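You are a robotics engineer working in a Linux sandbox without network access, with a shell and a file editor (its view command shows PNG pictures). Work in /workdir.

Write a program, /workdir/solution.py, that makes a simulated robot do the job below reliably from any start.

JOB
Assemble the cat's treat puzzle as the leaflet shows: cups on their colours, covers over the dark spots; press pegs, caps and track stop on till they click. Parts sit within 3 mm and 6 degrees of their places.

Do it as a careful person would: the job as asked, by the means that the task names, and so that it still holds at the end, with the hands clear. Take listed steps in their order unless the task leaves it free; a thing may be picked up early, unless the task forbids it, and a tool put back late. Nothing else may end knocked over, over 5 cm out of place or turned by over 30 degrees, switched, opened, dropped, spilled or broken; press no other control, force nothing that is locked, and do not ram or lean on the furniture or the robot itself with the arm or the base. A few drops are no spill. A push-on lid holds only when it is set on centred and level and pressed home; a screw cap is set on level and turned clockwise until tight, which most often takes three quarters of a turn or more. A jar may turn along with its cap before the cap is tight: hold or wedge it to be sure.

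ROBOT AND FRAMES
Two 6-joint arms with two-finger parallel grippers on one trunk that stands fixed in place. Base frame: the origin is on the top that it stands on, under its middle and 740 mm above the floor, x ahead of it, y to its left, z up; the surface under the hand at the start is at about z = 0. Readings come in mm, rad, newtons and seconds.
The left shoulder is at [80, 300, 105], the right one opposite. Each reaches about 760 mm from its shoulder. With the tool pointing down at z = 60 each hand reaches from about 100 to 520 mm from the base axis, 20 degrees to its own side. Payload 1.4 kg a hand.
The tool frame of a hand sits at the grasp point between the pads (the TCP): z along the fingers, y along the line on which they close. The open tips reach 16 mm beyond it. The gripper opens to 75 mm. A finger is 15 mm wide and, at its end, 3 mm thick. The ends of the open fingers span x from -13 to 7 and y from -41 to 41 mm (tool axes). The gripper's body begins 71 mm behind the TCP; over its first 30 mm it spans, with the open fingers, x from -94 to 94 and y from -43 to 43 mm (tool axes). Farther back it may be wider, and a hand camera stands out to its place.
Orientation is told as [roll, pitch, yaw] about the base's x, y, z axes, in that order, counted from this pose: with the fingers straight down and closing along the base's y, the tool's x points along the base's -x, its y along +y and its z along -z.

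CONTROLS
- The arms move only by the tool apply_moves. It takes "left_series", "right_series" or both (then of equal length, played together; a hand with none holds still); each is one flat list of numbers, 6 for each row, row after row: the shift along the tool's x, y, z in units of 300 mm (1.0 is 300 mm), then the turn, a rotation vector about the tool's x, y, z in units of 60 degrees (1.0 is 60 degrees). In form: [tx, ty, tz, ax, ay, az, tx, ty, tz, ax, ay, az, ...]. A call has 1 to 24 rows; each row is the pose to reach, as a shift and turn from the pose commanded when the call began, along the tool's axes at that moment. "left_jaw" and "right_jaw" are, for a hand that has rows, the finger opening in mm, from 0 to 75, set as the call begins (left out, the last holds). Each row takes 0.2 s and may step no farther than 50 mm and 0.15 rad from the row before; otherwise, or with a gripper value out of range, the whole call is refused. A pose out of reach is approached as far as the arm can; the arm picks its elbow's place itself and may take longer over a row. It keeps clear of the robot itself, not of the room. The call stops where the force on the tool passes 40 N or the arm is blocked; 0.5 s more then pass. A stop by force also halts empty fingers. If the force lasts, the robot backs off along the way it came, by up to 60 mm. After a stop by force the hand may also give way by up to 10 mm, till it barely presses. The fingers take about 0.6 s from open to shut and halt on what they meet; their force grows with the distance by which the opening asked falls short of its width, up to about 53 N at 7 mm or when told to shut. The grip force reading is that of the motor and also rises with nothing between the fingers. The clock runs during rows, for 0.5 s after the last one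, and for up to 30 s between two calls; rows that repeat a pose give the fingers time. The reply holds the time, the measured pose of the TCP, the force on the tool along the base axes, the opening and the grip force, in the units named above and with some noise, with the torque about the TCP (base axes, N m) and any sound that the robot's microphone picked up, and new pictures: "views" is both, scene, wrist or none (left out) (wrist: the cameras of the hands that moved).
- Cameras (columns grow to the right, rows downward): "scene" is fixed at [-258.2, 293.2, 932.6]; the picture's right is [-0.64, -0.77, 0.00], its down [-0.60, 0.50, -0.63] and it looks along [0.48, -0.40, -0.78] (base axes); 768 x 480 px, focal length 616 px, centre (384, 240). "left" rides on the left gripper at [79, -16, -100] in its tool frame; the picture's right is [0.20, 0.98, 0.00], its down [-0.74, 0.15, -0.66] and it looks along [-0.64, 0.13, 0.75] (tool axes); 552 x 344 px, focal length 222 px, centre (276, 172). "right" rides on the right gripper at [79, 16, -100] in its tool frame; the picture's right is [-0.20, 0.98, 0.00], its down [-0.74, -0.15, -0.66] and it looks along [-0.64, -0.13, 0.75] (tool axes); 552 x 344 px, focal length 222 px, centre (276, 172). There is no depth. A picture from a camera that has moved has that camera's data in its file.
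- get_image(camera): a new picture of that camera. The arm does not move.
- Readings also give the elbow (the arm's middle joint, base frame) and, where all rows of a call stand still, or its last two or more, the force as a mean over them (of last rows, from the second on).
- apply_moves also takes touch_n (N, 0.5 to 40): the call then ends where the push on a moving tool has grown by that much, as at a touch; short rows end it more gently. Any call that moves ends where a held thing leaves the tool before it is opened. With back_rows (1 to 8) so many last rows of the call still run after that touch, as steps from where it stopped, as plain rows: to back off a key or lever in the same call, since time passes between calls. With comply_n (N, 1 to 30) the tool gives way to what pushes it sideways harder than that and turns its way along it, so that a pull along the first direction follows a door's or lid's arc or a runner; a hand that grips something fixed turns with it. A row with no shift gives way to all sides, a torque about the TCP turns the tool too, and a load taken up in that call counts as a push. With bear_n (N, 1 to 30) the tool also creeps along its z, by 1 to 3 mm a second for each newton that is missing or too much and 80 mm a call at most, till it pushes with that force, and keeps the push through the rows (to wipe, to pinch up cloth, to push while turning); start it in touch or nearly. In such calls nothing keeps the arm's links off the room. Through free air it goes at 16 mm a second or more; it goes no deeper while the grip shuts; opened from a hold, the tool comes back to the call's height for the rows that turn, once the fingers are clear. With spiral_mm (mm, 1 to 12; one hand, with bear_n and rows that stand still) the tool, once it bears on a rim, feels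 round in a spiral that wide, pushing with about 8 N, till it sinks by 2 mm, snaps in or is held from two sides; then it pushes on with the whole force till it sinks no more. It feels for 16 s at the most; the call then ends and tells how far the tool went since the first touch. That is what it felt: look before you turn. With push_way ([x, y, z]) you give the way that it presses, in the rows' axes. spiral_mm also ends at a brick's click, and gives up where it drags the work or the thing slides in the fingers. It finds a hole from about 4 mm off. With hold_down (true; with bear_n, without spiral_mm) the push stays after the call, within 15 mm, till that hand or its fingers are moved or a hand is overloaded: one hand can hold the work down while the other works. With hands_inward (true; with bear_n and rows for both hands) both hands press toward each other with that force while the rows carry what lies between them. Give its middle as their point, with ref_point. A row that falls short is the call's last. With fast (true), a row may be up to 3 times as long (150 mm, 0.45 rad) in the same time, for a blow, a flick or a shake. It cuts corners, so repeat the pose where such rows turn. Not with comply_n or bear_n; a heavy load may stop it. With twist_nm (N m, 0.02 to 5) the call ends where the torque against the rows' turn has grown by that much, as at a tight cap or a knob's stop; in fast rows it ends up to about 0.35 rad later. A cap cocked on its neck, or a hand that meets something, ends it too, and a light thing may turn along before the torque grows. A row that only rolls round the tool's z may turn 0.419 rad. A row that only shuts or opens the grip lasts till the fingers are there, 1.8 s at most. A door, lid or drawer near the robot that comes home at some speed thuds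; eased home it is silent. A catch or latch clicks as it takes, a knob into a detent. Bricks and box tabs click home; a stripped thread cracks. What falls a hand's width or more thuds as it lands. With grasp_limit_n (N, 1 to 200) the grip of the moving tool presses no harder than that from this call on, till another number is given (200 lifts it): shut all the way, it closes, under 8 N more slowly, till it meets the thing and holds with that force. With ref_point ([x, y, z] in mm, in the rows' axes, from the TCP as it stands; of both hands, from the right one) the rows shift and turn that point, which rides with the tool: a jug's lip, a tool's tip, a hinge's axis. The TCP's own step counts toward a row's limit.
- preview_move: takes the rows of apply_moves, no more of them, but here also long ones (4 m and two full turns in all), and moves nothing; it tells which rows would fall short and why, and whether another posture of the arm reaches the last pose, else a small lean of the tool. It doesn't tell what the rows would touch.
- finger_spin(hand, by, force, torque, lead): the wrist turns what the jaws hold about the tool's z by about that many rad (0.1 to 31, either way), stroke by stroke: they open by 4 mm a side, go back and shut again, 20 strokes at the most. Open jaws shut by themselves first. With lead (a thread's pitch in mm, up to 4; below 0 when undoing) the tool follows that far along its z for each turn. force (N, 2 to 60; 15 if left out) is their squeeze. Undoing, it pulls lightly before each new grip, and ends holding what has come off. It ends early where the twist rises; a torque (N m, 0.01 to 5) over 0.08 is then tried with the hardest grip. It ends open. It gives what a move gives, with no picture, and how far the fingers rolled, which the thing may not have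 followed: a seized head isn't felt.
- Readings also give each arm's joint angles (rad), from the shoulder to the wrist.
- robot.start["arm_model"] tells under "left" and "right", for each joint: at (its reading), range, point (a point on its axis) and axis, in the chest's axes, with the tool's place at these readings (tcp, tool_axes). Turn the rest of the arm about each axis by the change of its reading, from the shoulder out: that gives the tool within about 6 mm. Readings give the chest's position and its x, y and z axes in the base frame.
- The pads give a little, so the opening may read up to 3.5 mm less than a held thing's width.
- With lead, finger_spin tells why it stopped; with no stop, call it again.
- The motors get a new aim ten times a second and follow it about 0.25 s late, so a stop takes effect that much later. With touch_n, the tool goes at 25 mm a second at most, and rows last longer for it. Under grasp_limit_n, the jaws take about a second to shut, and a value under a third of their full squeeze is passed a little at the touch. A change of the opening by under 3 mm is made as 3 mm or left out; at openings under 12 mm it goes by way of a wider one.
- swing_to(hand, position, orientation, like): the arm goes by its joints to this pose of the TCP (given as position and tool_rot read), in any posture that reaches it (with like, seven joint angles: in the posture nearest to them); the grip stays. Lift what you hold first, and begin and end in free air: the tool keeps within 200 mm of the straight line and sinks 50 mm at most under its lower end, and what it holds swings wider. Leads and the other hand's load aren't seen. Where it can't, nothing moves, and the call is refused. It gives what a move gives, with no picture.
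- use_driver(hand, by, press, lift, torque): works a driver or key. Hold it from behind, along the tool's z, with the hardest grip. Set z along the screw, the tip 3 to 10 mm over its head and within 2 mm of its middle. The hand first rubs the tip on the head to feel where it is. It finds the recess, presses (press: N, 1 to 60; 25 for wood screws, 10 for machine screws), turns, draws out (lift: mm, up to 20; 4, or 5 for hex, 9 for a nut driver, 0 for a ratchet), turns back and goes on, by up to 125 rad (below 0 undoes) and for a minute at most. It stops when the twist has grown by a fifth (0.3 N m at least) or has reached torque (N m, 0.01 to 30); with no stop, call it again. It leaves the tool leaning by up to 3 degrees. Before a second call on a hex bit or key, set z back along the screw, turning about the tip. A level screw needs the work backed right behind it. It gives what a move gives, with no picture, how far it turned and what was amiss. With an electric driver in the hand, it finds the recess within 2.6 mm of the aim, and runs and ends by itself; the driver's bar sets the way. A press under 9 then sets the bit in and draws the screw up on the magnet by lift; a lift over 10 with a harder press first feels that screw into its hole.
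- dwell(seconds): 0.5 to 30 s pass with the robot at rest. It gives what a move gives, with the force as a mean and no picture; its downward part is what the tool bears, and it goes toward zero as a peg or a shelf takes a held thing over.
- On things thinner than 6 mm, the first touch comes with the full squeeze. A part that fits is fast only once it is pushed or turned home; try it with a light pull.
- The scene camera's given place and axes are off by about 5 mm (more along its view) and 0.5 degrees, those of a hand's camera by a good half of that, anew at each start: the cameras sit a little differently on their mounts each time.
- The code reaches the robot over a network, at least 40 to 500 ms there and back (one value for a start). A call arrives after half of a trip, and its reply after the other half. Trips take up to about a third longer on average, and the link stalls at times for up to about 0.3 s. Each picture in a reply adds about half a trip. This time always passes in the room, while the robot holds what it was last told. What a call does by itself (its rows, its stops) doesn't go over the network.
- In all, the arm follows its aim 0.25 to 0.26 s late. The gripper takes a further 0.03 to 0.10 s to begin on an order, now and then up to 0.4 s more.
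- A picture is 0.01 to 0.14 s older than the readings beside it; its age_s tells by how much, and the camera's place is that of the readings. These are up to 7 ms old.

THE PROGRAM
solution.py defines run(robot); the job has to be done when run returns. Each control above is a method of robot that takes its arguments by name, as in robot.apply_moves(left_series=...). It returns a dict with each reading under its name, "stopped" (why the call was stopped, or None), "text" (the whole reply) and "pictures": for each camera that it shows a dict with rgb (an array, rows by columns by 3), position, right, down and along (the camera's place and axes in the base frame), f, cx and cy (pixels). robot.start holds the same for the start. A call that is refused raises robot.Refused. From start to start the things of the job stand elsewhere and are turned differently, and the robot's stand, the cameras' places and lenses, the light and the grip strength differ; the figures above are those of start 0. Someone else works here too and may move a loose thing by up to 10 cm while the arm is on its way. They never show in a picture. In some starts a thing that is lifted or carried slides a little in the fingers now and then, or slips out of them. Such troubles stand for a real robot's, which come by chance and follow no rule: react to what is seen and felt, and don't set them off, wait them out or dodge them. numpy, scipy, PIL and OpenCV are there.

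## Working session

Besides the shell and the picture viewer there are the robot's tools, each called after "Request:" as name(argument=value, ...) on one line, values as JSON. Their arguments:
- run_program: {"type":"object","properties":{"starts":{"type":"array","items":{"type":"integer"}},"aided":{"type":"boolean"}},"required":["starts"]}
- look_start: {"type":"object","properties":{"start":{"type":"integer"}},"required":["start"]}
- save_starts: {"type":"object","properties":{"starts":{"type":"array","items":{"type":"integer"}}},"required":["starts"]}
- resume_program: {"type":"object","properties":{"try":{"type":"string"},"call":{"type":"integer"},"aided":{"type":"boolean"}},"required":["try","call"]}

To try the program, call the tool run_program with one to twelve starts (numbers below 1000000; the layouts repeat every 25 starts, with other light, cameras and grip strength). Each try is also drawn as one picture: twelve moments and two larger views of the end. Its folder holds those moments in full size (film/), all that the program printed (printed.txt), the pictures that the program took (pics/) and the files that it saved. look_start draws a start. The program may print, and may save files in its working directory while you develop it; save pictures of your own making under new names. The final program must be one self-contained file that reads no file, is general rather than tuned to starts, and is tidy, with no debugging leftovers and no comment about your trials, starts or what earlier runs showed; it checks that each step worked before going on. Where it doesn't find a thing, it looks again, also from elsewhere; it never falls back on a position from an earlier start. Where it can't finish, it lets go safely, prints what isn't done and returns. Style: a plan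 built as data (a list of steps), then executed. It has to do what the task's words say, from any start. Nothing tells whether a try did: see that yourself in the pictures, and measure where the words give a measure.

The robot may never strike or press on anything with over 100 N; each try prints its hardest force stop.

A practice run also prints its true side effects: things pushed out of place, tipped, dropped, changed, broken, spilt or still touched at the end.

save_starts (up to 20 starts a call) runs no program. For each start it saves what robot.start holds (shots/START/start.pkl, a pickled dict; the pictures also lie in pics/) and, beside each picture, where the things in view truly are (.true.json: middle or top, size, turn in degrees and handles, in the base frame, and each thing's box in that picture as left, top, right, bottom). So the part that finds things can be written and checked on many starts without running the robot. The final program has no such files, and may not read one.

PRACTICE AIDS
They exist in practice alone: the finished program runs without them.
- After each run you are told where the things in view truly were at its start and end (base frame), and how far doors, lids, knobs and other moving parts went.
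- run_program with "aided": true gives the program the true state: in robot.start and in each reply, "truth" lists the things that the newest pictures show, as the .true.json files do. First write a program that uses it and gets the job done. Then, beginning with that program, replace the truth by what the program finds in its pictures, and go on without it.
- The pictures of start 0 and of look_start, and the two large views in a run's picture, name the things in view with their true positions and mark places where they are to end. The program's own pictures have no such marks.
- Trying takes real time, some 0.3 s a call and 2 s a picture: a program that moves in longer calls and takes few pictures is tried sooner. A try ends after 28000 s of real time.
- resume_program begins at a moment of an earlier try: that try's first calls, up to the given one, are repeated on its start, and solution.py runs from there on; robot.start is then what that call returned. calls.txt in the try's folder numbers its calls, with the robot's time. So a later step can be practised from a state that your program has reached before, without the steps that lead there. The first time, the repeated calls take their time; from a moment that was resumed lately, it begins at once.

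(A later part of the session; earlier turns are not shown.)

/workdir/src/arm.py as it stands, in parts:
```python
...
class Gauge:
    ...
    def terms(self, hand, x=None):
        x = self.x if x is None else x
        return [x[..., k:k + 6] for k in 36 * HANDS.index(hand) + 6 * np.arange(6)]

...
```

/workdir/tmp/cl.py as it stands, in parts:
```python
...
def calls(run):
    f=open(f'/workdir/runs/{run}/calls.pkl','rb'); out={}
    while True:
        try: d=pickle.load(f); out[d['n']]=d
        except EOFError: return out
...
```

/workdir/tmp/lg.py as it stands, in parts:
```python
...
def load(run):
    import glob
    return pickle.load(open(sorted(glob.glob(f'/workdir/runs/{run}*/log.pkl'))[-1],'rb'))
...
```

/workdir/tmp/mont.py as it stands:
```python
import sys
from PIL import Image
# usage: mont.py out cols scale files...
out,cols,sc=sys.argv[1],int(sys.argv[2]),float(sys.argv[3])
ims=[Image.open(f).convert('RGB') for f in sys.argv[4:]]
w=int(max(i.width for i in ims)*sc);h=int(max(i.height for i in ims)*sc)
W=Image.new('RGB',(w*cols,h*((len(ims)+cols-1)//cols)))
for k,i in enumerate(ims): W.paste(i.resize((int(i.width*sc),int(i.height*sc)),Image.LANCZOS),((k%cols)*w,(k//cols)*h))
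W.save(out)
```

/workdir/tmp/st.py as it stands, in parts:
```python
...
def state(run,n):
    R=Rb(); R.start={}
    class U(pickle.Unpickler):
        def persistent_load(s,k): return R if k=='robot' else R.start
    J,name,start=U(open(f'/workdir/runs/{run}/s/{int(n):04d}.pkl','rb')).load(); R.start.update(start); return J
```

```bash
cd /workdir/src; cat world.py survey.py debug.py; ls ../runs | tail -8; cat ../tmp/d.sh ../tmp/cl.py ../tmp/st.py
```

```text
from find import *

# ---------------------------------------------------------------- what is known of the table
PARKED = np.array([0.0, -0.35, 1.25, 1.2, 0.0, 0.0])
KINDS = {  # where the fingers hold it, its width there, its length, the squeeze (N), and how many turns look alike
    "slider": ((0, 0, 22.5), 18, 32, 200, 2), "stop": ((0, 0, 30), 20, 42, 200, 24), "cover": ((44, 0, 17), 13.6, 26, 200, 1),
    "cap": ((0, 0, 8), 22, 18, 200, 24), "peg": ((0, 0, 21), 17.3, 37, 200, 24), "cup": ((0, 0, 33), 44, 44, 30, 24)}


class Part:
    """A part: its pose `t` in the base frame, or in the board's frame once it is mounted."""

    def __init__(self, kind, colour, t=None):
        self.kind, self.colour, self.t = kind, colour, t
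        self.shapes = part_shapes(kind, colour)
        self.points = np.concatenate([s.points for s in self.shapes])
        self.edges = [Shape(self.points, None)] if kind == "cap" else [Shape(s.points, None) for s in self.shapes]
        grip, self.width, self.length, self.squeeze, self.symmetry = KINDS[kind]
        self.grip, self.round = np.array(grip, float), self.symmetry == 24
        self.mounted = self.lost = self.fallen = False
        self.goal, self.failures = None, 0

    def middle(self):
        return carry(self.t, self.points.mean(0))

    def resting(self, place, yaw, tilt, level=0.0):
        """Its pose on a level surface with the grip point over `place`, tipped by `tilt` toward `yaw`."""
        axes = rot(2, yaw) @ rot(1, tilt)
        height = level - ((self.points - self.grip) @ rot(1, tilt)[2]).min()
        place = np.asarray(place, float)[..., :2]
        return pose(np.concatenate([place, np.full(place.shape[:-1] + (1,), height)], -1) - axes @ self.grip, axes)

    def rests(self, fallen, level):
        """The poses in which it may lie on a level surface."""
        lying = {"peg": 94, "stop": 90}.get(self.kind)
        tilts = (0, lying or 90, 180) if fallen else (0, lying) if lying else (0,)
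        turns = {tilt: 24 if tilt % 180 else 24 // self.symmetry for tilt in tilts}
        return [self.resting((0, 0), k * np.pi / 12, deg(tilt), level) for tilt, count in turns.items() for k in range(count)]


def in_own_axes(t, shift, turn, pivot=None):
    """A covariance in the pose's own axes, from standard deviations along the outer axes and about them (through a pivot)."""
    axes = np.kron(np.eye(2), t[:3, :3])
    if pivot is not None:
        axes[3:, :3] = np.cross(np.eye(3), t[:3, 3] - pivot) @ t[:3, :3]
    return axes.T @ np.diag(np.r_[np.broadcast_to(shift, 3), np.broadcast_to(turn, 3)] ** 2) @ axes


class World:
    def __init__(self, robot):
        self.robot = robot
        self.gauge = Gauge(robot.start)
        self.arms = {hand: Arm(robot, hand, self.gauge) for hand in HANDS}
        self.parts = []
        self.leaflet = []
        self.blocked = []

    def loose(self, colour=None):
        return [part for part in self.parts if not part.mounted and colour in (None, part.colour)]

    def leaflet_bodies(self):
        """The leaning leaflet as steps, with a margin."""
        return [carry(t, block((z * 0.53 - 22, 200), (-222, 222), (z + 10,))) for z in range(0, 270, 10) for t in self.leaflet]

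    def level_at(self, place):
        """The height of the surface at a place: the board's top or the table."""
        return BOARD_TOP * (np.abs(carry(inv(self.gauge.board()), place)[:2]) < (180, 100)).all()

    def in_place(self, part, t, picture):
        """The edges of a part at the pose t on the board, above the board's top; what stands before it is masked in the picture."""
        eye = inv(picture.stance.camera()) @ self.gauge.board()
        far = np.linalg.norm(carry(eye @ t, part.points.mean(0)))
        bodies = [carry(eye @ p.t, s.points) for p in self.parts if p.mounted and p is not part for s in p.shapes]
        masks = [b for b in bodies if np.linalg.norm(b.mean(0)) < far - 10]
        edges = [Shape(np.maximum(s.points, (-99, -99, -t[2, 3])), None) for s in part.edges]
        if part.kind == "slider" and t[2, 3] < 4:
            masks += [carry(eye, rail) for rail in RAILS]
            edges = [Shape(edges[1].points * (1, 1, 0) + (0, 0, 12), None, solid=False), edges[2],
                     Shape(block((-22, 22), (-11.5, 11.5), (0, 12)), None, solid=False, weight=0.5)]
        picture.blind = picture.blind | picture.cover(masks)
        return edges

    def gripper_mask(self, picture, hand, opening):
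        tool = inv(self.gauge.mount(hand))
        return cv2.dilate(picture.cover([carry(tool, s.points) for s in gripper_shapes(opening)]), np.ones((5, 5), np.uint8))

    def picture(self, arm, held=()):
        """The hand's newest picture, with the gripper and what it holds masked out."""
        if arm.hand not in arm.reply["pictures"]:
            arm.stay(look=True)
        picture = Picture(arm.reply["pictures"][arm.hand])
        picture.stance = arm.stance()
        tool = inv(self.gauge.mount(arm.hand))
        picture.blind = self.gripper_mask(picture, arm.hand, arm.opening)
        picture.hidden = cv2.dilate(picture.blind | picture.cover([carry(tool, points) for points in held]), np.ones((7, 7), np.uint8))
        return picture

    def sight_fingers(self, arm, picture):
        """Learn where the camera sits from where it sees the fingers."""
        def model(x):
            return inv(self.gauge.mount(arm.hand, x))

        guess, slope = self.gauge.expect(model)
        spread = slope @ self.gauge.cov @ slope.T
        fit = fit_outline(picture, gripper_shapes(arm.opening), guess, spread, (10, 6, 4, 2.5, 2), hidden=0 * picture.hidden, noise=2.5)
        if fit.share > 0.55:
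            self.gauge.learn(model, guess, spread, fit)
        return fit

    def fit_board(self, picture, reach=0):
        """Fit the board's outline in a hand's picture; with a reach (pixels), it may lie that far off."""
        def model(x):
            return inv(picture.stance.camera(x)) @ self.gauge.board(x)

        shapes = BOARD + [Shape(carry(p.t, s.points), p.colour, weight=0) for p in self.parts if p.mounted for s in p.shapes]
        guess, slope = self.gauge.expect(model)
        spread = slope @ self.gauge.cov @ slope.T
        if reach == np.inf:
            camera = picture.stance.camera()
            _, x, y, yaw = match_board(picture, camera, self.gauge.x[-1] + deg(np.arange(-12, 13, 3)))
            fit = fit_outline(picture, shapes, guess, spread, (12, 9, 6, 4, 2.5, 2), inv(camera) @ pose((x, y, BOARD_TOP), rot(2, yaw)))
        elif reach:
            start = slide_onto_edges(picture, shapes, guess, reach, turns=deg([-4, -2, 0, 2, 4]))
            fit = fit_outline(picture, shapes, guess, spread, (9, 6, 4, 2.5, 2), start)
        else:
            fit = fit_outline(picture, shapes, guess, spread)
        marks = fit.borne_out[fit.owners < len(BOARD) - len(RAILS) - 2]
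        fit.lesson, fit.trusted = (model, guess, spread), fit.agree >= 60 and (fit.share > 0.45 or marks.sum() > 30 + 0.45 * len(marks))
        return fit

    def sight_board(self, picture, reach=0):
        fit = self.fit_board(picture, reach)
        if fit.trusted:
            self.gauge.learn(*fit.lesson, fit)
        return fit

    def sight_part(self, picture, shapes, t, shift, turn, reach=0):
        """Fit a part's shapes near the pose t (base frame), given how far off that may be."""
        def model(x):
            return inv(picture.stance.camera(x)) @ t

        guess, slope = self.gauge.expect(model)
        spread = slope @ self.gauge.cov @ slope.T + in_own_axes(t, shift, turn)
        start = slide_onto_edges(picture, shapes, guess, reach, picture.blind) if reach else guess
        fit = fit_outline(picture, shapes, guess, spread, (5, 3, 2, 2), start, picture.blind)
        fit.pose = picture.stance.camera() @ fit.t
        return fit
from handle import *

# ---------------------------------------------------------------- looking round
LANDMARKS = np.array([(*place, 0) for place in [*WELLS.values(), *POSTS, STOP_HOLE, PINS[0], (-170, TRACK), (-83, TRACK), (145, -70)]])


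class Survey:
    """Views of the table from the hands' cameras, and how often each patch of it has been seen."""

    def __init__(self, hands):
        self.hands, self.world, self.gauge = hands, hands.world, hands.gauge
        self.views = []
        self.random = np.random.default_rng(0)

    def lay_out(self):
        """The patches of the table where a loose part may lie."""
        cells = block(np.arange(0, 700, 30.0), self.gauge.x[-2] + np.arange(-630, 631, 30.0), (10,))
        self.cells = cells[Room(self.world).height(cells, 0) < 45]
        self.seen = np.zeros(len(self.cells))

    def in_sight(self, hand, cameras, points):
        """From 0 to 1 for each camera pose and point: how well the point shows there."""
        lens = Picture(self.world.robot.start["pictures"][hand])
        mask = self.world.gripper_mask(lens, hand, 75)
        seen_at = carry(inv(cameras), points)
        pixels, far = lens.project(seen_at), np.linalg.norm(seen_at, axis=-1)
        steep = (cameras[:, None, 2, 3] - points[:, 2]) / far
        return lens.inside(pixels, 14) * (lens.at(mask, pixels) == 0) * (seen_at[..., 2] > 0) * ramp(far, 560, 380) * ramp(steep, 0.35, 0.65)

    def stands(self, hand, room):
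        """Postures from which a hand's camera looks down on the table."""
        q = self.random.uniform((-2.0, -0.7, 0.7, -0.4, -0.7, -1.95), (2.0, 1.2, 2.6, 1.43, 0.7, 1.95), (16000, 6))
        tools, mount = self.gauge.tool(hand, q), self.gauge.mount(hand)
        q = q[(tools[:, 2, 3] > 95) & (tools[:, 2, 3] < 280) & (tools[:, 2, :3] @ mount[:3, 2] < -0.55) & (tools[:, 2, 2] < -0.6)]
        below, nearby, gap = room.clearance(hand, q, hand_balls(hand, 75))
        q = q[(below > 15) & (nearby > 5) & (gap > 35)]
        return q, self.gauge.tool(hand, q) @ mount

    def view(self, q, room, reach=0):
        hands = self.hands
        hands.travel(q, room, jaw=75)
        picture = hands.look()
        fit = self.world.sight_board(picture, reach)
        self.views.append(picture)
        self.seen += self.in_sight(hands.arm.hand, picture.stance.camera()[None], self.cells)[0]
        return picture, fit

    def calibrate(self, hand, room):
        """Look at the board from postures that differ as much as they can."""
        self.hands.use(hand, room)
        q, cameras = self.stands(hand, room)
        shows = self.in_sight(hand, cameras, carry(self.gauge.board(), LANDMARKS)).mean(1)
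        covers = self.in_sight(hand, cameras, self.cells)
        novelty, good = np.full(len(q), 1.0), 0
        for _ in range(12):
            worth = ramp(shows / shows.max(), 0.15, 0.75) * novelty * (1 + covers @ 0.3 ** self.seen / 150) if good > 1 else shows * np.minimum(novelty, 0.6)
            k = worth.argmax()
            novelty = np.minimum(novelty if good else 9, np.linalg.norm((q - q[k]) * (1, 1.5, 1, 1, 1, 0.5), axis=1))
            picture, fit = self.view(q[k], room, np.inf if good < 1 else 0 if fit.trusted else 15)
            dbg(hand, "cal", fit.agree, fit.seen)  #D
            good += fit.trusted
            if good <= 2:
                self.world.sight_fingers(self.hands.arm, picture)
            if good == 6:
                return
        raise Trouble("the board was not seen well enough")

    def sweep(self, hand, room, wanted, least):
        """Take the view that shows most of the wanted patches, if it shows enough of them."""
        q, cameras = self.stands(hand, room)
        worth = self.in_sight(hand, cameras, self.cells) @ wanted
        if worth.max() < least:
            return None
        self.hands.use(hand, room)
        return self.view(q[worth.argmax()], room)[0]

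    def find_board(self):
        """A first fix from the scene camera; the leaflet may stand anywhere behind the board."""
        scene = Picture(self.world.robot.start["pictures"]["scene"])
        yaw = match_board(scene, scene.place, deg(np.arange(0, 360, 8)))[3]
        self.gauge.set_board(*match_board(scene, scene.place, yaw + deg(np.arange(-6, 7, 2)))[1:])
        self.lay_out()
        self.world.leaflet = [pose((505, self.gauge.x[-2] + side, 0)) for side in (-130, 130)]

    def find_leaflet(self, room):
        sheet = carry(pose((545, self.gauge.x[-2], 0), rot(1, deg(28))), block((0,), (-180, -60, 60, 180), (30, 110, 190)))

        def shows(picture):
            seen_at = carry(inv(picture.stance.camera()), sheet)
            pixels = picture.project(seen_at)
            return (picture.inside(pixels) & (picture.at(picture.hidden, pixels) == 0) & (seen_at[:, 2] > 50)).sum()

        q, cameras = self.stands(self.hands.arm.hand, room)
        seen_at = carry(inv(cameras), sheet)
        self.view(q[(self.views[-1].inside(self.views[-1].project(seen_at), 10) & (seen_at[..., 1] < 0)).sum(1).argmax()], room)
        self.hands.travel(PARKED, room, look=False)
        scene = Picture(self.world.robot.get_image(camera="scene")["pictures"]["scene"])
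        views = [(p, p.stance.camera()) for p in sorted(self.views, key=shows)[-3:]] + [(scene, scene.place)]
        leaflet, match = match_leaflet(views, self.gauge.x[-2])
        dbg("leaflet", leaflet[:2, 3], match)  #D
        if match > 0.35:
            self.world.leaflet = [leaflet]

    def take_stock(self, counts):
        """Calibrate both arms on the board, look over the whole table and list the parts, `counts` of each colour."""
        self.find_board()
        room = Room(self.world, floor=55)
        hands = sorted(HANDS, key=lambda hand: -abs(ARM_BASE[hand][1] - self.gauge.x[-2]))
        self.hands.use(hands[1], room)
        for hand in hands:
            self.calibrate(hand, room)
            for _ in range(5):
                if self.sweep(hand, room, ramp(self.seen, 1.4, 0.3), 14) is None:
                    break
        self.find_leaflet(room)
        sightings = [part for picture in self.views for part in spot(self.world, picture, counts)]
        for colour, count in counts.items():
            self.world.parts += [p for p in tally(sightings, colour, self.world.parts)[:count] if p.worth > 0.3 or p.kind == "cup"]
        dbg_stock(self)  #D
        self.views.clear()

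    def search(self, colour, near, refuted):
        """Look for a part that is not where it should be: round that place first, then everywhere."""
        world, room = self.world, Room(self.world, floor=55)
        self.lay_out()
        pictures, sightings = [self.hands.look()], []
        others = [p for p in world.loose() if not p.lost]
        for radius, enough in ((220, 0.8), (220, 1.8), (2000, 0.8), (2000, 1.8)):
            for hand in sorted(HANDS, key=lambda hand: hand != self.hands.arm.hand):
                for _ in range(6):
                    sightings += [p for picture in pictures for p in spot(world, picture, [colour], fallen=True)]
                    found = [p for p in tally(sightings, colour, others) if all(np.linalg.norm(p.middle() - place) > 12 for place in refuted)]
                    dbg("search", colour, [(p.middle().round(), round(p.worth, 2)) for p in found[:3]])  #D
                    if found and found[0].worth > (0.7 if enough < 1 else 0.35):
                        return found[0]
                    wanted = (self.seen < enough) * (np.linalg.norm((self.cells - near)[:, :2], axis=1) < radius)
                    picture = self.sweep(hand, room, wanted, 5)
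                    pictures = [picture] if picture else []
                    self.views.clear()
                    if not pictures:
                        break
        return None
"""development only"""
import sys,time,pickle,os,numpy as np
np.set_printoptions(precision=1,suppress=True,linewidth=200)
class _S: robot=None; f=None; n=0; only=None; pics=True
def dbg(*a):
    if _S.robot is None: return
    if _S.f is None: _S.f=open('dbg.txt','w',buffering=1)
    print('%d'%_S.robot.n,*[round(float(x),1) if isinstance(x,(float,np.floating)) else x for x in a],file=_S.f)
class _Log:
    def __init__(s,r): s._r=r; s.start=r.start; s.Refused=r.Refused; s.n=0; s.truth=r.start.get('truth'); s.out=open('calls.pkl','wb'); s.clock=0
    def __getattr__(s,name):
        f=getattr(s._r,name)
        def g(**k):
            try: o=f(**k)
            except s.Refused as e: dbg('REFUSED',name,e); raise
            s.n+=1; s.clock=o.get('clock',s.clock)
            s.truth=o.get('truth') or s.truth
            pickle.dump(dict(n=s.n,name=name,args=k,o={a:b for a,b in o.items() if a not in('pictures',)}),s.out); s.out.flush()
            extra=' / '.join(l for l in o.get('text','').split('\n') if not l.startswith(('clock','left_','right_','chest','picture','left:','right:','scene:')) and l.strip())
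            if o.get('stopped') or 'heard' in extra or 'out of reach' in extra: dbg('   !!',o.get('stopped') or '',extra[:200])
            return o
        return g
def dbg_wrap(r):
    _S.robot=_Log(r)
    if getattr(_S,'resume',None): _S.robot.start=pickle.load(open('/workdir/shots/0/start.pkl','rb'))
    return _S.robot
def dbg_plan(P): return [s for k,s in enumerate(P) if _S.only is None or k in _S.only]
def _shot(pic,items,tag):
    if not _S.pics or _S.robot is None: return
    import cv2; from see import outline,carry
    im=cv2.resize((pic.rgb*255).astype(np.uint8),None,fx=2,fy=2,interpolation=cv2.INTER_CUBIC)
    for S,t,hid in items:
        pts,n,o=outline(pic,S,t,hid)
        for p in pic.project(carry(t,pts)): cv2.circle(im,tuple(np.round((p+.5)*2-.5).astype(int).tolist()),0,(255,0,255),-1)
    os.makedirs('o',exist_ok=True); cv2.imwrite('o/%04d_%s.jpg'%(_S.robot.n,tag),im[::-1,::-1,::-1],[cv2.IMWRITE_JPEG_QUALITY,92])
def _keep(pic,tag,**k):
    if not _S.pics or _S.robot is None: return
    os.makedirs('k',exist_ok=True); st=pic.stance
    pickle.dump(dict(rgb=(pic.rgb*255).round().astype(np.uint8),f=pic.f,centre=pic.centre,gripper=np.packbits(pic.blind>0),camera=st.camera(),mount=st.gauge.mount(st.hand),board=st.gauge.board(),truth=_S.robot.truth,**k),open('k/%04d_%s.pkl'%(_S.robot.n,tag),'wb'))
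def _near(kind,c):
    T=[t for t in _S.robot.truth or [] if kind in t['name']]
    return min(T,key=lambda t:np.linalg.norm(np.array(t['centre'])-c)) if T else None
def _centre(part,t):
    from kin import carry
    return carry(t,(23*(part.kind=='cover'),0,part.length/2))
def _board():
    from kin import pose,rot
    b=_near('board',0); _S.B=pose((*b['centre'][:2],30),rot(2,np.radians(b['yaw']))) if b else getattr(_S,'B',None); return _S.B
def _true(part,c,goal):
    from kin import carry,inv
    t=_near(part.kind,c); B=_board()
    return 'true %s t%s'%(carry(inv(B),t['centre'])-_centre(part,goal),t['tilt'])+(' y%.0f'%((t['yaw']-np.degrees(np.arctan2(B[1,0],B[0,0]))+90)%180-90) if not part.round else '') if t and B is not None else ''
def dbg_true(F):
    H=F.hands
    return _true(H.part,_centre(H.part,H.arm.tool@H.held),H.part.goal) if H.part and _S.robot.truth else ''
def dbg_held(H,pic,shapes,near,fit):
    from see import untwist,inv,carry
    from plan import PAD
    eye=inv(H.gauge.mount(H.arm.hand)); g=eye@H.taken; m=inv(eye)@fit.t@inv(H.taken)
    dbg('held %d/%d'%(near.agree,near.seen),carry(m,PAD)-PAD,np.degrees(untwist(m)[3:]),'SLID %d/%d'%(fit.agree,fit.seen) if fit is not near else '')
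    _S.item=(shapes,fit.t,pic.blind); _shot(pic,[_S.item],'held'); _keep(pic,'held',kind=H.part.kind,colour=H.part.colour,guess=g,doubt=0)
def dbg_step(J,name):
    dbg('=====',name,'clock %.0f cpu %.0f'%(_S.robot.clock,time.process_time()))
    os.makedirs('s',exist_ok=True)
    class P(pickle.Pickler):
        def persistent_id(s,o): return 'robot' if o is _S.robot else 'start' if o is _S.robot.start else None
    f='s/%04d.pkl'%_S.robot.n
    if not os.path.exists(f):
        J.survey.__dict__.pop('take_stock',None)
        with open(f,'wb') as o: P(o).dump((J,name,{k:v for k,v in _S.robot.start.items()}))
def dbg_resume(J,P):
    if _S.only is not None: P[:]=[s for k,s in enumerate(P) if k in _S.only]+[]
    left=list(P)
    if not getattr(_S,'resume',None): return J,left
    class U(pickle.Unpickler):
        def persistent_load(s,k): return _S.robot if k=='robot' else _S.robot.start
    J,name,start=U(open(_S.resume,'rb')).load(); _S.robot.start=start; _S.robot.n=int(_S.resume[-8:-4]); J.survey.take_stock=lambda c:None
    return J,left[[s[0] for s in left].index(name):]
def dbg_end(J): dbg('END clock %.0f cpu %.0f'%(_S.robot.clock,time.process_time()))
def dbg_board(F,pic,fit,reach):
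    from find import BOARD
    dbg('board %d/%d'%(fit.agree,fit.seen),reach or '',F.gauge.x[-3:]*(1,1,57.3))
    if F.hands.part or not fit.trusted: _shot(pic,[(BOARD,fit.t,pic.hidden)]+[_S.item]*bool(F.hands.part),'held')
def dbg_part(J,pic,part,fits,f):
    c=_centre(part,f.pose); t=_near(part.kind,c) if _S.robot else None
    dbg('part',['%d/%d'%(f.agree,f.seen) for f in fits],(f.pose-part.t)[:3,3],'axis %.0f'%np.degrees(np.arctan2(*f.pose[1::-1,2 if abs(f.pose[2,2])<.7 else 0])),('true',c-t['centre'],t['yaw'],t['tilt']) if t else '')
    _shot(pic,[(part.shapes,f.t,pic.blind)],'part'); _keep(pic,'part',kind=part.kind,colour=part.colour,guess=part.t,t=f.t)
def dbg_done(J,pic,part,fit,edges,col):
    from see import inv,carry; from find import BOARD
    B=J.world.gauge.board()
    dbg('DONE %d/%d c%.2f'%(fit.agree,fit.seen,col),carry(inv(B)@fit.pose,part.grip)-carry(part.goal,part.grip),_true(part,_centre(part,B@part.t),part.goal) if _S.robot.truth else '')
    _shot(pic,[(edges,fit.t,pic.blind),(BOARD,inv(pic.stance.camera())@B,pic.hidden)],'done'); _keep(pic,'done',kind=part.kind,colour=part.colour,guess=B@part.t)
def dbg_stock(S):
    dbg('stock',' '.join('%s(%.0f,%.0f)%.1f'%(p.colour[:3],*p.middle()[:2],p.worth) for p in S.world.parts),len(S.views),'views clock %.0f cpu %.0f'%(_S.robot.clock,time.process_time()))
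def dbg_trace(e):
    import traceback
    if isinstance(e,ValueError): print(''.join(traceback.format_exception(e)[-4:]))
021_start12
021_start13
021_start8
021_start9
022_start14
022_start15
022_start16
022_start8
#!/bin/bash
# d.sh RUN a b [exclude-regex]
awk -v a=$2 -v b=$3 '$1>=a && $1<=b' /workdir/runs/$1/dbg.txt | grep -v "${4:-XXXX}" | sed 's/\[ */[/g; s/  */ /g; s/ \]/]/g; s/np.float64//g' | cut -c1-${W:-150}
import sys,pickle; sys.path.insert(0,'/workdir/src')
from arm import *
np.set_printoptions(precision=1,suppress=True,linewidth=200)
def calls(run):
    f=open(f'/workdir/runs/{run}/calls.pkl','rb'); out={}
    while True:
        try: d=pickle.load(f); out[d['n']]=d
        except EOFError: return out
if __name__=='__main__':
    C=calls(sys.argv[1]); kind=sys.argv[4] if len(sys.argv)>4 else None
    for n in range(int(sys.argv[2]),int(sys.argv[3])+1):
        d=C[n]; o=d['o']; h='left' if any(k.startswith('left') for k in d['args']) or d['args'].get('hand')=='left' else 'right'
        T=[t for t in o.get('truth') or [] if kind and kind in t['name']]
        t=min(T,key=lambda t:np.linalg.norm(np.array(t['centre'])-o[h+'_position'])) if T else None
        b=[t for t in o.get('truth') or [] if 'board' in t['name']]
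        print(n,h[0],len(d['args'].get(h+'_series',[]))//6,np.array(o[h+'_position']),np.degrees(o[h+'_tool_rot']),'F',np.array(o[h+'_ft_force']),'q',np.round(joints_for(h,read_pose(o,h)),2).tolist() if n==int(sys.argv[2]) else '',o[h+'_opening'],(t['centre'],t['tilt']) if t else '',b[0]['centre'][:2] if b else '')
import sys,pickle; sys.path.insert(0,'/workdir/src')
from job import *
np.set_printoptions(precision=1,suppress=True,linewidth=200)
class Rb: pass
def state(run,n):
    R=Rb(); R.start={}
    class U(pickle.Unpickler):
        def persistent_load(s,k): return R if k=='robot' else R.start
    J,name,start=U(open(f'/workdir/runs/{run}/s/{int(n):04d}.pkl','rb')).load(); R.start.update(start); return J
```

```bash
cd /workdir/tmp; grep -n "=====\|TROUBLE\|!!" ../runs/022_start14/dbg.txt | cut -c1-260 | head -60
```

```text
15:40 ===== slider 1 clock 147 cpu 34
18:43    !!  left hand out of reach, approached as far as the arm can: row 1 (row 1: joint 6 at its end (1 is at the shoulder); short by 31.0 mm and 0.052 rad) / left joints allow a turn about the tool's z of: [0.
19:43 TROUBLE the hand did not get down to the part
56:67 ===== slider 2 clock 224 cpu 40
90:85 ===== slider 3 clock 258 cpu 45
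118:102 ===== track stop clock 290 cpu 49
148:135    !!  left joints allow a turn about the tool's z of: [1.047, -3.142] / heard: snap
152:138 ===== cover 1 clock 359 cpu 55
154:139    !!  left hand out of reach, approached as far as the arm can: row 21 (row 21: joint 4 at its end (1 is at the shoulder); short by 7.0 mm and 0.14 rad) / left joints allow a turn about the tool's z of: [0.
155:139 TROUBLE the arm was stopped on its way
160:146    !!  left hand out of reach, approached as far as the arm can: row 2 (row 2: joint 4 at its end (1 is at the shoulder); short by 5.0 mm and 0.0 rad) / left joints allow a turn about the tool's z of: [0.873
161:146 TROUBLE the arm was stopped on its way
162:148    !!  left hand out of reach, approached as far as the arm can: row 2 (row 2: joint 4 at its end (1 is at the shoulder); short by 13.0 mm and 0.035 rad) / left joints allow a turn about the tool's z of: [0.
163:148 TROUBLE the arm was stopped on its way
164:150    !!  left hand out of reach, approached as far as the arm can: row 2 (row 2: joint 4 at its end (1 is at the shoulder); short by 13.0 mm and 0.035 rad) / left joints allow a turn about the tool's z of: [0.
165:150 TROUBLE the arm was stopped on its way
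166:152    !!  left hand out of reach, approached as far as the arm can: row 1 (row 1: joint 4 at its end (1 is at the shoulder); short by 7.0 mm and 0.017 rad) / left joints allow a turn about the tool's z of: [0.8
167:152 TROUBLE the arm was stopped on its way
168:154    !!  left hand out of reach, approached as far as the arm can: row 1 (row 1: joint 4 at its end (1 is at the shoulder); short by 8.0 mm and 0.017 rad) / left joints allow a turn about the tool's z of: [0.8
169:154 TROUBLE the arm was stopped on its way
170:156    !!  left hand out of reach, approached as far as the arm can: row 1 (row 1: joint 4 at its end (1 is at the shoulder); short by 7.0 mm and 0.017 rad) / left joints allow a turn about the tool's z of: [0.8
171:156 TROUBLE the arm was stopped on its way
172:158    !!  left hand out of reach, approached as far as the arm can: row 1 (row 1: joint 4 at its end (1 is at the shoulder); short by 7.0 mm and 0.017 rad) / left joints allow a turn about the tool's z of: [0.8
173:158 TROUBLE the arm was stopped on its way
174:160    !!  left hand out of reach, approached as far as the arm can: row 1 (row 1: joint 4 at its end (1 is at the shoulder); short by 7.0 mm and 0.017 rad) / left joints allow a turn about the tool's z of: [0.8
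175:160 TROUBLE the arm was stopped on its way
176:162    !!  left hand out of reach, approached as far as the arm can: row 1 (row 1: joint 4 at its end (1 is at the shoulder); short by 7.0 mm and 0.017 rad) / left joints allow a turn about the tool's z of: [0.8
177:162 TROUBLE the arm was stopped on its way
178:164    !!  left hand out of reach, approached as far as the arm can: row 1 (row 1: joint 4 at its end (1 is at the shoulder); short by 7.0 mm and 0.017 rad) / left joints allow a turn about the tool's z of: [0.8
179:164 TROUBLE the arm was stopped on its way
180:166    !!  left hand out of reach, approached as far as the arm can: row 1 (row 1: joint 4 at its end (1 is at the shoulder); short by 9.0 mm and 0.017 rad) / left joints allow a turn about the tool's z of: [0.8
181:166 TROUBLE the arm was stopped on its way
182:168    !!  left hand out of reach, approached as far as the arm can: row 1 (row 1: joint 4 at its end (1 is at the shoulder); short by 8.0 mm and 0.017 rad) / left joints allow a turn about the tool's z of: [0.8
183:170    !!  left hand out of reach, approached as far as the arm can: row 1 (row 1: joint 4 at its end (1 is at the shoulder); short by 7.0 mm and 0.017 rad) / left joints allow a turn about the tool's z of: [0.8
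184:172    !!  left hand out of reach, approached as far as the arm can: row 1 (row 1: joint 4 at its end (1 is at the shoulder); short by 9.0 mm and 0.017 rad) / left joints allow a turn about the tool's z of: [0.8
```

```bash
cd /workdir/tmp; W=200 ./d.sh 022_start14 40 48; W=200 ./d.sh 022_start14 138 146; python - <<'E'
from cl import *
np.set_printoptions(precision=3,suppress=True,linewidth=200)
C=calls('022_start14')
for n in (41,42,43,44,138,139,140,141,142,143,144,145,146,147,148):
    d=C[n];o=d['o']; print(n,d['name'],len(d['args'].get('left_series',[]))//6,np.array(o['left_joint angles']),o['left_position'])
print(C[139]['o']['text'])
from st import state
J=state('022_start14',138); print(J.world.gauge.terms('left'))
E
```

```text
40 leaflet [565. 60.1] 0.8
40 stock red(341,511)2.6 yel(92,137)3.0 gre(316,397)5.6 blu(231,612)3.0 tea(491,125)9.2 tea(249,-230)4.6 tea(157,-11)4.2 pur(154,319)6.8 pur(543,509)5.0 ora(399,-135)7.2 ora(267,-156)6.5 ora(398,-378)
40 ===== slider 1 clock 147 cpu 34
40 take left cost 2.6 lean 0 [491.2 125.5 20.6] 0
41 part ['69/82'] [0.3 0.4 -0.3] axis 48 ('true', array([1.5, 1.9, -0.3]), 48.0, 0)
43 !! left hand out of reach, approached as far as the arm can: row 1 (row 1: joint 6 at its end (1 is at the shoulder); short by 31.0 mm and 0.052 rad) / left joints allow a turn about the tool's z o
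43 TROUBLE the hand did not get down to the part
45 take left cost 2.7 lean 0 [491.5 125.9 20.2] 0
48 part ['76/96'] [1.2 0.3 -0.4] axis 47 ('true', array([2.8, 2.2, -0.7]), 48.0, 0)
138 board 480/508 [326.8 101.5 270.1]
138 DONE 39/45 c0.84 [-1.2 0.2 -0.] true [-0.5 0. 0.] t0
138 ===== cover 1 clock 359 cpu 55
138 take left cost 18.8 lean 30 [154.1 319.4 10.2] 0
139 !! left hand out of reach, approached as far as the arm can: row 21 (row 21: joint 4 at its end (1 is at the shoulder); short by 7.0 mm and 0.14 rad) / left joints allow a turn about the tool's z 
139 TROUBLE the arm was stopped on its way
140 take left cost 18.8 lean 30 [154.1 319.4 10.2] 0
142 part ['53/53'] [0.5 0.9 -0.] axis -162 ('true', array([2.2, 1.8, -0.1]), -161.0, 0)
144 grasp [-0.4 -0.2 -0.9] opening 12.4 52.4
145 held 67/69 [-0.3 0.1 -0.3] [-0.1 -0.1 -0.] 
146 !! left hand out of reach, approached as far as the arm can: row 2 (row 2: joint 4 at its end (1 is at the shoulder); short by 5.0 mm and 0.0 rad) / left joints allow a turn about the tool's z of:
146 TROUBLE the arm was stopped on its way
41 apply_moves 22 [ 0.471  0.784  0.     0.929  1.484  1.576 -1.962] [490.0, 127.4, 76.7]
42 apply_moves 3 [ 0.461  0.775  0.     0.983  1.442  1.583 -2.046] [492.9, 130.8, 66.3]
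43 apply_moves 2 [ 0.463  0.775  0.     0.997  1.429  1.585 -2.051] [492.8, 130.7, 63.2]
44 apply_moves 2 [ 0.463  0.775  0.     0.997  1.429  1.585 -2.051] [492.8, 130.8, 63.2]
138 apply_moves 5 [ 0.887  0.234  0.     1.674  1.328  1.578 -0.946] [268.6, 103.3, 100.9]
139 apply_moves 24 [-0.443 -0.052  0.     2.115  1.52   1.456  0.19 ] [170.5, 322.3, 109.2]
140 apply_moves 2 [-0.443 -0.052  0.     2.115  1.522  1.456  0.19 ] [170.5, 322.3, 109.2]
141 swing_to 0 [-0.443 -0.052  0.     2.115  1.522  1.456  0.188] [170.5, 322.5, 109.3]
142 apply_moves 4 [-0.546  0.005  0.     2.285  1.422  1.442  0.267] [146.4, 314.1, 76.0]
143 apply_moves 5 [-0.55   0.101  0.     2.375  1.241  1.447  0.26 ] [145.0, 314.6, 35.8]
144 apply_moves 3 [-0.548  0.101  0.     2.375  1.241  1.445  0.26 ] [145.1, 314.5, 35.8]
145 apply_moves 5 [-0.546  0.003  0.     2.286  1.415  1.445  0.269] [146.8, 315.0, 74.8]
146 apply_moves 22 [-0.55  -0.066  0.     2.152  1.522  1.449  0.269] [162.6, 325.3, 106.7]
147 swing_to 0 [-0.548 -0.066  0.     2.152  1.522  1.449  0.269] [162.9, 325.3, 106.8]
148 apply_moves 18 [-0.548 -0.082  0.     2.075  1.524  1.45   0.271] [178.8, 336.0, 116.9]
clock: 364.6
left_position: [170.5, 322.3, 109.2]
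left_tool_rot: [-0.024, 0.456, 0.654]
left_ft_force: [1.0, 0.5, 0.9]
left_torque: [0.06, -0.01, -0.02]
left_opening: 30.1
left_grip_force: 0.0
left_joint angles: [-0.443, -0.052, 0.0, 2.115, 1.52, 1.456, 0.19]
left_elbow: [65.9, 303.1, 368.9]
left hand out of reach, approached as far as the arm can: row 21 (row 21: joint 4 at its end (1 is at the shoulder); short by 7.0 mm and 0.14 rad)
right_position: [318.7, -306.7, 393.5]
right_tool_rot: [-0.107, -1.033, 0.098]
right_ft_force: [0.2, 0.8, -1.5]
right_torque: [0.04, -0.04, 0.02]
right_opening: 34.4
right_grip_force: 0.2
right_joint angles: [-0.005, -0.372, 0.0, 1.25, 1.227, 1.59, -0.052]
right_elbow: [-16.0, -299.9, 351.0]
left joints allow a turn about the tool's z of: [0.698, -0.175]
chest position: [0.1, 0.1, 105.0]
chest axes: [[1.0, 0.0, 0.0], [0.0, 1.0, 0.0], [0.0, 0.0, 1.0]]Traceback (most recent call last):
  File "<stdin>", line 8, in <module>
  File "/workdir/tmp/st.py", line 9, in state
    J,name,start=U(open(f'/workdir/runs/{run}/s/{int(n):04d}.pkl','rb')).load(); R.start.update(start); return J
                 ~~~~~~~~~~~~~~~~~~~~~~~~~~~~~~~~~~~~~~~~~~~~~~~~~~~~~~~~~~~~^^
AttributeError: Can't get attribute 'Refused' on <module '__main__' from '<stdin>'>
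```

```bash
cd /workdir/tmp; for s in 8 15 16; do echo "## $s"; grep "TROUBLE\|!!\|END" ../runs/022_start$s/dbg.txt | grep -v "heard: snap" | cut -c1-230; done; python - <<'E'
import pickle
s=pickle.load(open('/workdir/shots/0/start.pkl','rb'))
for j in s['arm_model']['left']['joints'] if 'joints' in s['arm_model']['left'] else s['arm_model']['left']: print(j['range'] if isinstance(j,dict) else j)
E
```

```text
## 8
421 TROUBLE the part is not where it was
496 TROUBLE the board is not in sight
509 TROUBLE the board is not in sight
675 END clock 1373 cpu 134
## 15
86 TROUBLE the hand did not get down to the part
320    !! stopped in row 1 (left hand): the held thing left the tool; the commanded pose is now the measured one left joints allow a turn about the tool's z of: [0.698, -3.316] / stopped in row 1 (left hand): the held thing left t
320 TROUBLE the part slipped out
357 TROUBLE the part has shifted in the fingers
504 TROUBLE the board is not in sight
548 TROUBLE the board is not in sight
560 TROUBLE the board is not in sight
666 END clock 1701 cpu 138
## 16
552 END clock 1128 cpu 114
at
range
point
axis
slides
tcp
tool_axes
```

```bash
cd /workdir/tmp; python - <<'E'
import pickle
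s=pickle.load(open('/workdir/shots/0/start.pkl','rb'))
print(s['arm_model']['left']['range'])
E
W=170 ./d.sh 022_start8 405 425; echo; W=170 ./d.sh 022_start8 484 512; echo;  W=170 ./d.sh 022_start15 80 88; grep -i "force\|hardest" ../runs/022_start8/printed.txt | head
```

```text
[[-2.58309, 3.01942], [-1.53589, 2.05949], [0.0, 0.0], [0.03491, 3.05433], [-1.53589, 1.53589], [0.03491, 3.10669], [-2.05949, 2.05949]]
405 held 24/25 [0. 0. 0.] [-0. 0. 0.] 
405 board 340/423 [305. 276.6 269.5]
406 held 24/25 [0. 0. 0.] [-0. 0. 0.] 
406 board 329/399 [305. 276.6 269.4]
408 aimed [-0.2 -0.2] [-0.4 0.5 10.8] tilt 0.2 bias [0. 0. 0.]
409 sink [-0. 0.6 5.7] true [0.4 1.5 7.5] t2
410 sink [0.1 0.9 4.5] stirred true [0.4 1.5 5.5] t2
411 held 23/25 [0. 0. 0.] [-0. -0. -0.] 
411 board 323/390 [305.4 276.8 269.3]
411 in [0.4 0.8 4.3] true [0.4 1.5 5.5] t2
412 press 12 [-0.4 0.7 3.8] [1.5, 0.2, 11.5] 0 true [0.4 1.5 5.5] t2
413 press 19 [-0.8 0.8 2.6] [1.7, 0.2, 16.0] 0 true [0.4 1.5 4.5] t2
414 press 25 [-1. 0.5 0.6] [0.6, -1.0, 20.7] 0 true [0.4 1.5 3.5] t3
415 !! left joints allow a turn about the tool's z of: [2.793, -1.396] / heard: snap / stops so far: 1, the hardest at 40 N
415 press 30 [-1.6 -0.8 -4.1] [1.2, -0.4, 24.5] 1 true [0.4 1.5 0.5] t1
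418 board 349/402 [304.6 276.8 269.4]
418 DONE 44/45 c0.95 [0.3 0.2 0.] true [0.4 1.5 0.5] t1
418 ===== peg 5 clock 871 cpu 88
418 take right cost 36.8 lean 0 [361.1 -110. 8.3] 1
421 part ['0/57', '4/55'] [37.6 29.4 0.] axis -146 ('true', array([-40.5, -20.3, 0.7]), 114.0, 94)
421 TROUBLE the part is not where it was
423 search orange [(array([410., -82., 8.]), (0.97))]
423 take right cost 35.8 lean -15 [409.6 -81.8 8.3] 1
424 part ['58/59', '37/63'] [1.2 -1.2 -0.2] axis 28 ('true', array([1.6, -1.4, 0.4]), 114.0, 94)

484 grasp [-0.3 -0.1 0.4] opening 15.8 21.5
485 held 16/18 [-0.2 0. -0.2] [0. -0. 0.] 
486 held 18/18 [-0.1 0. -0.] [0. 0. 0.1] 
488 down at 0.9
490 take left cost 2.0 lean 0 [119.6 -105.8 23.2] 0
491 part ['45/45'] [3.6 1.8 0.] axis 44 ('true', array([-211.8, -258. , -30.5]), 122.0, 1)
494 grasp [-0.5 -0.2 0.5] opening 16.6 50.4
495 held 24/24 [-0.2 0.1 -0.2] [-0. 0. 0.] 
496 held 23/24 [-0. 0. -0.] [-0. -0. 0.] 
496 board 42/47 [304.6 276.5 269.3]
496 board 45/49 20 [304.6 276.5 269.3]
496 board 40/47 inf [304.6 276.5 269.3]
496 TROUBLE the board is not in sight
498 held 24/24 [-0. 0. -0.] [-0. -0. 0.] 
500 down at -0.8
502 take left cost 2.0 lean 0 [320.1 -24.3 23.2] 0
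503 part ['46/46'] [0.3 0.8 -0.] axis -120 ('true', array([-14.6, -177.6, -30.5]), 122.0, 1)
507 grasp [0.5 -0.6 0.6] opening 16.6 51.6
508 held 22/22 [0.1 0.1 0.1] [-0. -0.1 -0.] 
509 held 22/22 [0.1 0. 0.] [0. -0. -0.] 
509 board 41/51 [304.6 276.5 269.3]
509 board 40/50 20 [304.6 276.5 269.3]
509 board 101/515 inf [304.6 276.5 269.3]
509 TROUBLE the board is not in sight
512 held 22/22 [0.1 0. 0.] [-0. -0. -0.] 

80 board 597/717 [324. 194.9 276.3]
80 DONE 90/110 c0.90 [0.3 -0.8 -0.] true [0.7 -1.8 0.] t0 y1
80 ===== slider 3 clock 281 cpu 44
80 take right cost 16.3 lean -15 [559.3 -246.4 20.1] 0
83 part ['87/89'] [0.6 0.8 -0.4] axis 4 ('true', array([2. , -1.5, -0.8]), -176.0, 0)
86 TROUBLE the hand did not get down to the part
88 take right cost 16.0 lean -30 [560. -245.5 19.7] 0
```

```bash
cd /workdir/tmp; ls ../runs/022_start8/o | grep "^049\|^050\|^051"; cat v.py; G=0.8 python v.py 022_start8 2 0 1 496 509 2>&1 | tail -3; python cl.py 022_start15 81 87 slider; python - <<'E'
from cl import *
C=calls('022_start8')
for n,d in C.items():
    t=d['o'].get('text','')
    if 'stops so far' in t: print(n,d['name'],d['o'].get('stopped'),[l for l in t.split('\n') if 'stop' in l]); break
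for m in range(n-3,n+1): print(m,C[m]['name'],C[m]['o'].get('stopped'),C[m]['o']['left_ft_force'],C[m]['o']['right_ft_force'])
E
```

```text
0491_part.jpg
0495_held.jpg
0496_held.jpg
0498_held.jpg
0503_part.jpg
0508_held.jpg
0509_held.jpg
0512_held.jpg
0518_part.jpg
"v.py RUN cols halfsize zoom n1 n2 ... : raw crops round the part (k/*.pkl); prefix o = overlay"
import sys,glob,pickle; sys.path.insert(0,'/workdir/src')
from vw import *
def kept(run,n):
    f=sorted(glob.glob(f'/workdir/runs/{run}/k/{int(n):04d}_*'))[0]; return f,pickle.load(open(f,'rb'))
def centre(d):
    p=Part(d['kind'],d['colour']); t=d.get('t',d['guess'] if 'doubt' in d else inv(d['camera'])@d['guess']); c=carry(t,p.points.mean(0)); return c[:2]/c[2]*d['f']+d['centre']
if __name__=='__main__':
    run,cols,h,z=sys.argv[1],int(sys.argv[2]),int(sys.argv[3]),float(sys.argv[4]); ims=[]; gam=float(os.environ.get('G',1))
    for a in sys.argv[5:]:
        if '_' in a: run=a; continue
        f,d=kept(run,a.lstrip('o')); px=centre(d); im=d['rgb']; s=1
        if a[0]=='o': im=cv2.imread(f.replace('/k/','/o/').replace('.pkl','.jpg'))[::-1,::-1,::-1]; s=2
        M=np.array([[s/z,0,(px[0]-h)*s],[0,s/z,(px[1]-h)*s]]); n=int(2*h*z)
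        im=(cv2.warpAffine(im.copy(),M,(n,n),flags=cv2.WARP_INVERSE_MAP|cv2.INTER_CUBIC)[::-1,::-1]/255.).astype(np.float32)**gam; im=im.copy()
        cv2.putText(im,run[-2:]+' '+f.split('/')[-1][:-4],(2,12),0,.4,(1,1,0)); ims.append(im)
    tile(ims,cols)
81 l 12 [327.5 294.6 397.1] [-10.4 -59.7  10.6] F [-0.4 -1.2 -2.6] q [0.02, -0.35, 1.24, 1.2, -0.04, -0.09] 27.8 ([250.0, 270.0, 46.0], 0) [324.0, 195.0]
82 r 0 [ 332.1 -294.2  402.4] [  4.  -62.   -3.2] F [0.3 0.5 1.6] q  74.9 ([558.0, -244.0, 16.0], 0) [324.0, 195.0]
83 r 12 [ 556.4 -242.8   73.2] [  1.9 -15.9   3. ] F [-4.7 -0.3 -1.7] q  33.6 ([558.0, -244.0, 16.0], 0) [324.0, 195.0]
84 r 5 [ 556.2 -242.8   24.5] [  1.3 -15.    3.4] F [5.  0.2 0.9] q  33.6 ([558.0, -244.0, 16.0], 0) [324.0, 195.0]
85 r 2 [ 556.4 -242.8   27.7] [  1.3 -15.4   3.4] F [4.7 1.2 0.4] q  33.6 ([558.0, -244.0, 16.0], 0) [324.0, 195.0]
86 r 2 [ 553.8 -242.8   27.9] [  1.3 -14.8   3.4] F [-0.8  0.3 -0.9] q  33.6 ([558.0, -244.0, 16.0], 0) [324.0, 195.0]
87 r 2 [ 554.9 -242.9   27.2] [  1.4 -15.    3.4] F [ 3.6 -0.5  0.8] q  33.6 ([558.0, -244.0, 16.0], 0) [324.0, 195.0]
332 apply_moves stopped in row 2 (left hand): the force on the tool passed its limit at 40 N (the readings are from after the stop); the commanded pose is now the measured one ['stops so far: 1, the hardest at 40 N', 'stopped in row 2 (left hand): the force on the tool passed its limit at 40 N (the readings are from after the stop); the commanded pose is now the measured one']
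329 apply_moves None [-1.1, 1.0, -0.8] [-0.1, 0.1, -0.9]
330 apply_moves None [1.1, -0.6, 10.6] [0.1, -0.4, 0.9]
331 apply_moves None [2.4, -1.8, 16.5] [0.0, -0.6, -0.2]
332 apply_moves stopped in row 2 (left hand): the force on the tool passed its limit at 40 N (the readings are from after the stop); the commanded pose is now the measured one [0.5, 0.0, 1.3] [-0.8, -0.4, 0.3]
```

```bash
cd /workdir/tmp; W=170 ./d.sh 022_start8 322 345; python cl.py 022_start8 328 336 peg; python mont.py a.png 2 0.6 ../runs/022_start8/o/0496_held.jpg ../runs/022_start8/o/0509_held.jpg
```

```text
322 held 22/22 [-0.3 0. -0.2] [-0. -0. -0.] 
323 held 22/22 [-0. -0. -0.] [-0. -0. -0.] 
323 board 163/185 [304.7 276.6 269.5]
324 held 20/22 [-0. 0. -0.] [-0. -0. -0.] 
324 board 183/197 [304.3 276. 269.5]
326 aimed [-0.2 -0.2] [0. 0.5 10.1] tilt 0.1 bias [0. 0. 0.]
327 sink [-0.2 0.3 6.5] true [-35.9 -19.9 0.5] t1
328 sink [-0.6 -0. 4.7] stirred true [-35.9 -19.9 0.5] t1
329 held 21/22 [0. 0. 0.] [-0. 0. -0.] 
329 board 186/206 [304. 276.5 269.6]
329 in [0. -0.2 4.9] true [-35.9 -19.9 0.5] t1
330 press 12 [0.3 -0.2 4.3] [1.1, -0.6, 10.6] 0 true [-35.9 -19.9 0.5] t1
331 press 19 [0.4 -0.5 2.1] [2.4, -1.8, 16.5] 0 true [-35.9 -19.9 0.5] t1
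332 !! stopped in row 2 (left hand): the force on the tool passed its limit at 40 N (the readings are from after the stop); the commanded pose is now the measured one lef
332 press 25 [-0.3 -0.2 -0.7] [0.5, 0.0, 1.3] 1 true [-35.9 -19.9 0.5] t1
335 board 141/163 [303.8 276.7 269.6]
335 DONE 43/46 c0.93 [-0.1 0. -0.] true [-35.9 -19.9 0.5] t1
335 ===== peg 3 clock 707 cpu 78
335 take right cost 24.7 lean -45 [208.8 -19.8 8.3] 1
339 part ['54/56', '15/67'] [0.9 1.7 0.1] axis -86 ('true', array([-0.2, 2.7, 0.8]), -60.0, 94)
341 table at 0.2
343 grasp [0.6 -0.1 -0.6] opening 15.8 22.2
344 held 14/19 [1.5 -0. -1.9] [0. -0.1 0.] SLID 18/20
345 held 20/20 [0. 0. 0.] [0. -0. -0.] 
328 l 23 [354.1 123.1  59.5] [ -3.5   1.  -74.1] F [-2.4  0.8  1.3] q [-0.61, 0.47, 1.5, 1.22, -0.04, 0.69] 16.2 ([335.0, 154.0, 49.0], 1) [304.0, 277.0]
329 l 1 [354.3 123.6  59.8] [ -3.5   1.  -74. ] F [-1.1  1.  -0.8] q  16.2 ([335.0, 154.0, 49.0], 1) [304.0, 277.0]
330 l 2 [354.  122.9  59. ] [ -3.6   0.9 -74.1] F [ 1.1 -0.6 10.6] q  16.2 ([335.0, 154.0, 49.0], 1) [304.0, 277.0]
331 l 2 [353.7 122.2  57. ] [ -3.9   1.1 -74.5] F [ 2.4 -1.8 16.5] q  16.2 ([335.0, 154.0, 49.0], 1) [304.0, 277.0]
332 l 2 [354.  122.8  54.3] [ -4.1   1.7 -74.8] F [0.5 0.  1.3] q  16.2 ([335.0, 154.0, 49.0], 1) [304.0, 277.0]
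333 l 2 [354.2 122.8  54.6] [ -4.    1.6 -74.7] F [-1.3  1.5 -1.2] q  16.2 ([335.0, 154.0, 49.0], 1) [304.0, 277.0]
334 l 2 [354.7 122.5  54.7] [ -3.8   1.5 -74.8] F [ 1.  -0.4  0.4] q  27.4 ([335.0, 154.0, 49.0], 1) [304.0, 277.0]
335 l 5 [354.9 124.3  91.2] [ -4.1   1.6 -74.6] F [ 0.3  0.1 -1.3] q  27.4 ([335.0, 154.0, 49.0], 1) [304.0, 277.0]
336 l 0 [354.8 123.3  91.6] [ -4.    1.5 -74.8] F [ 0.6 -0.7  0.2] q  27.4 ([335.0, 154.0, 49.0], 1) [304.0, 277.0]
```

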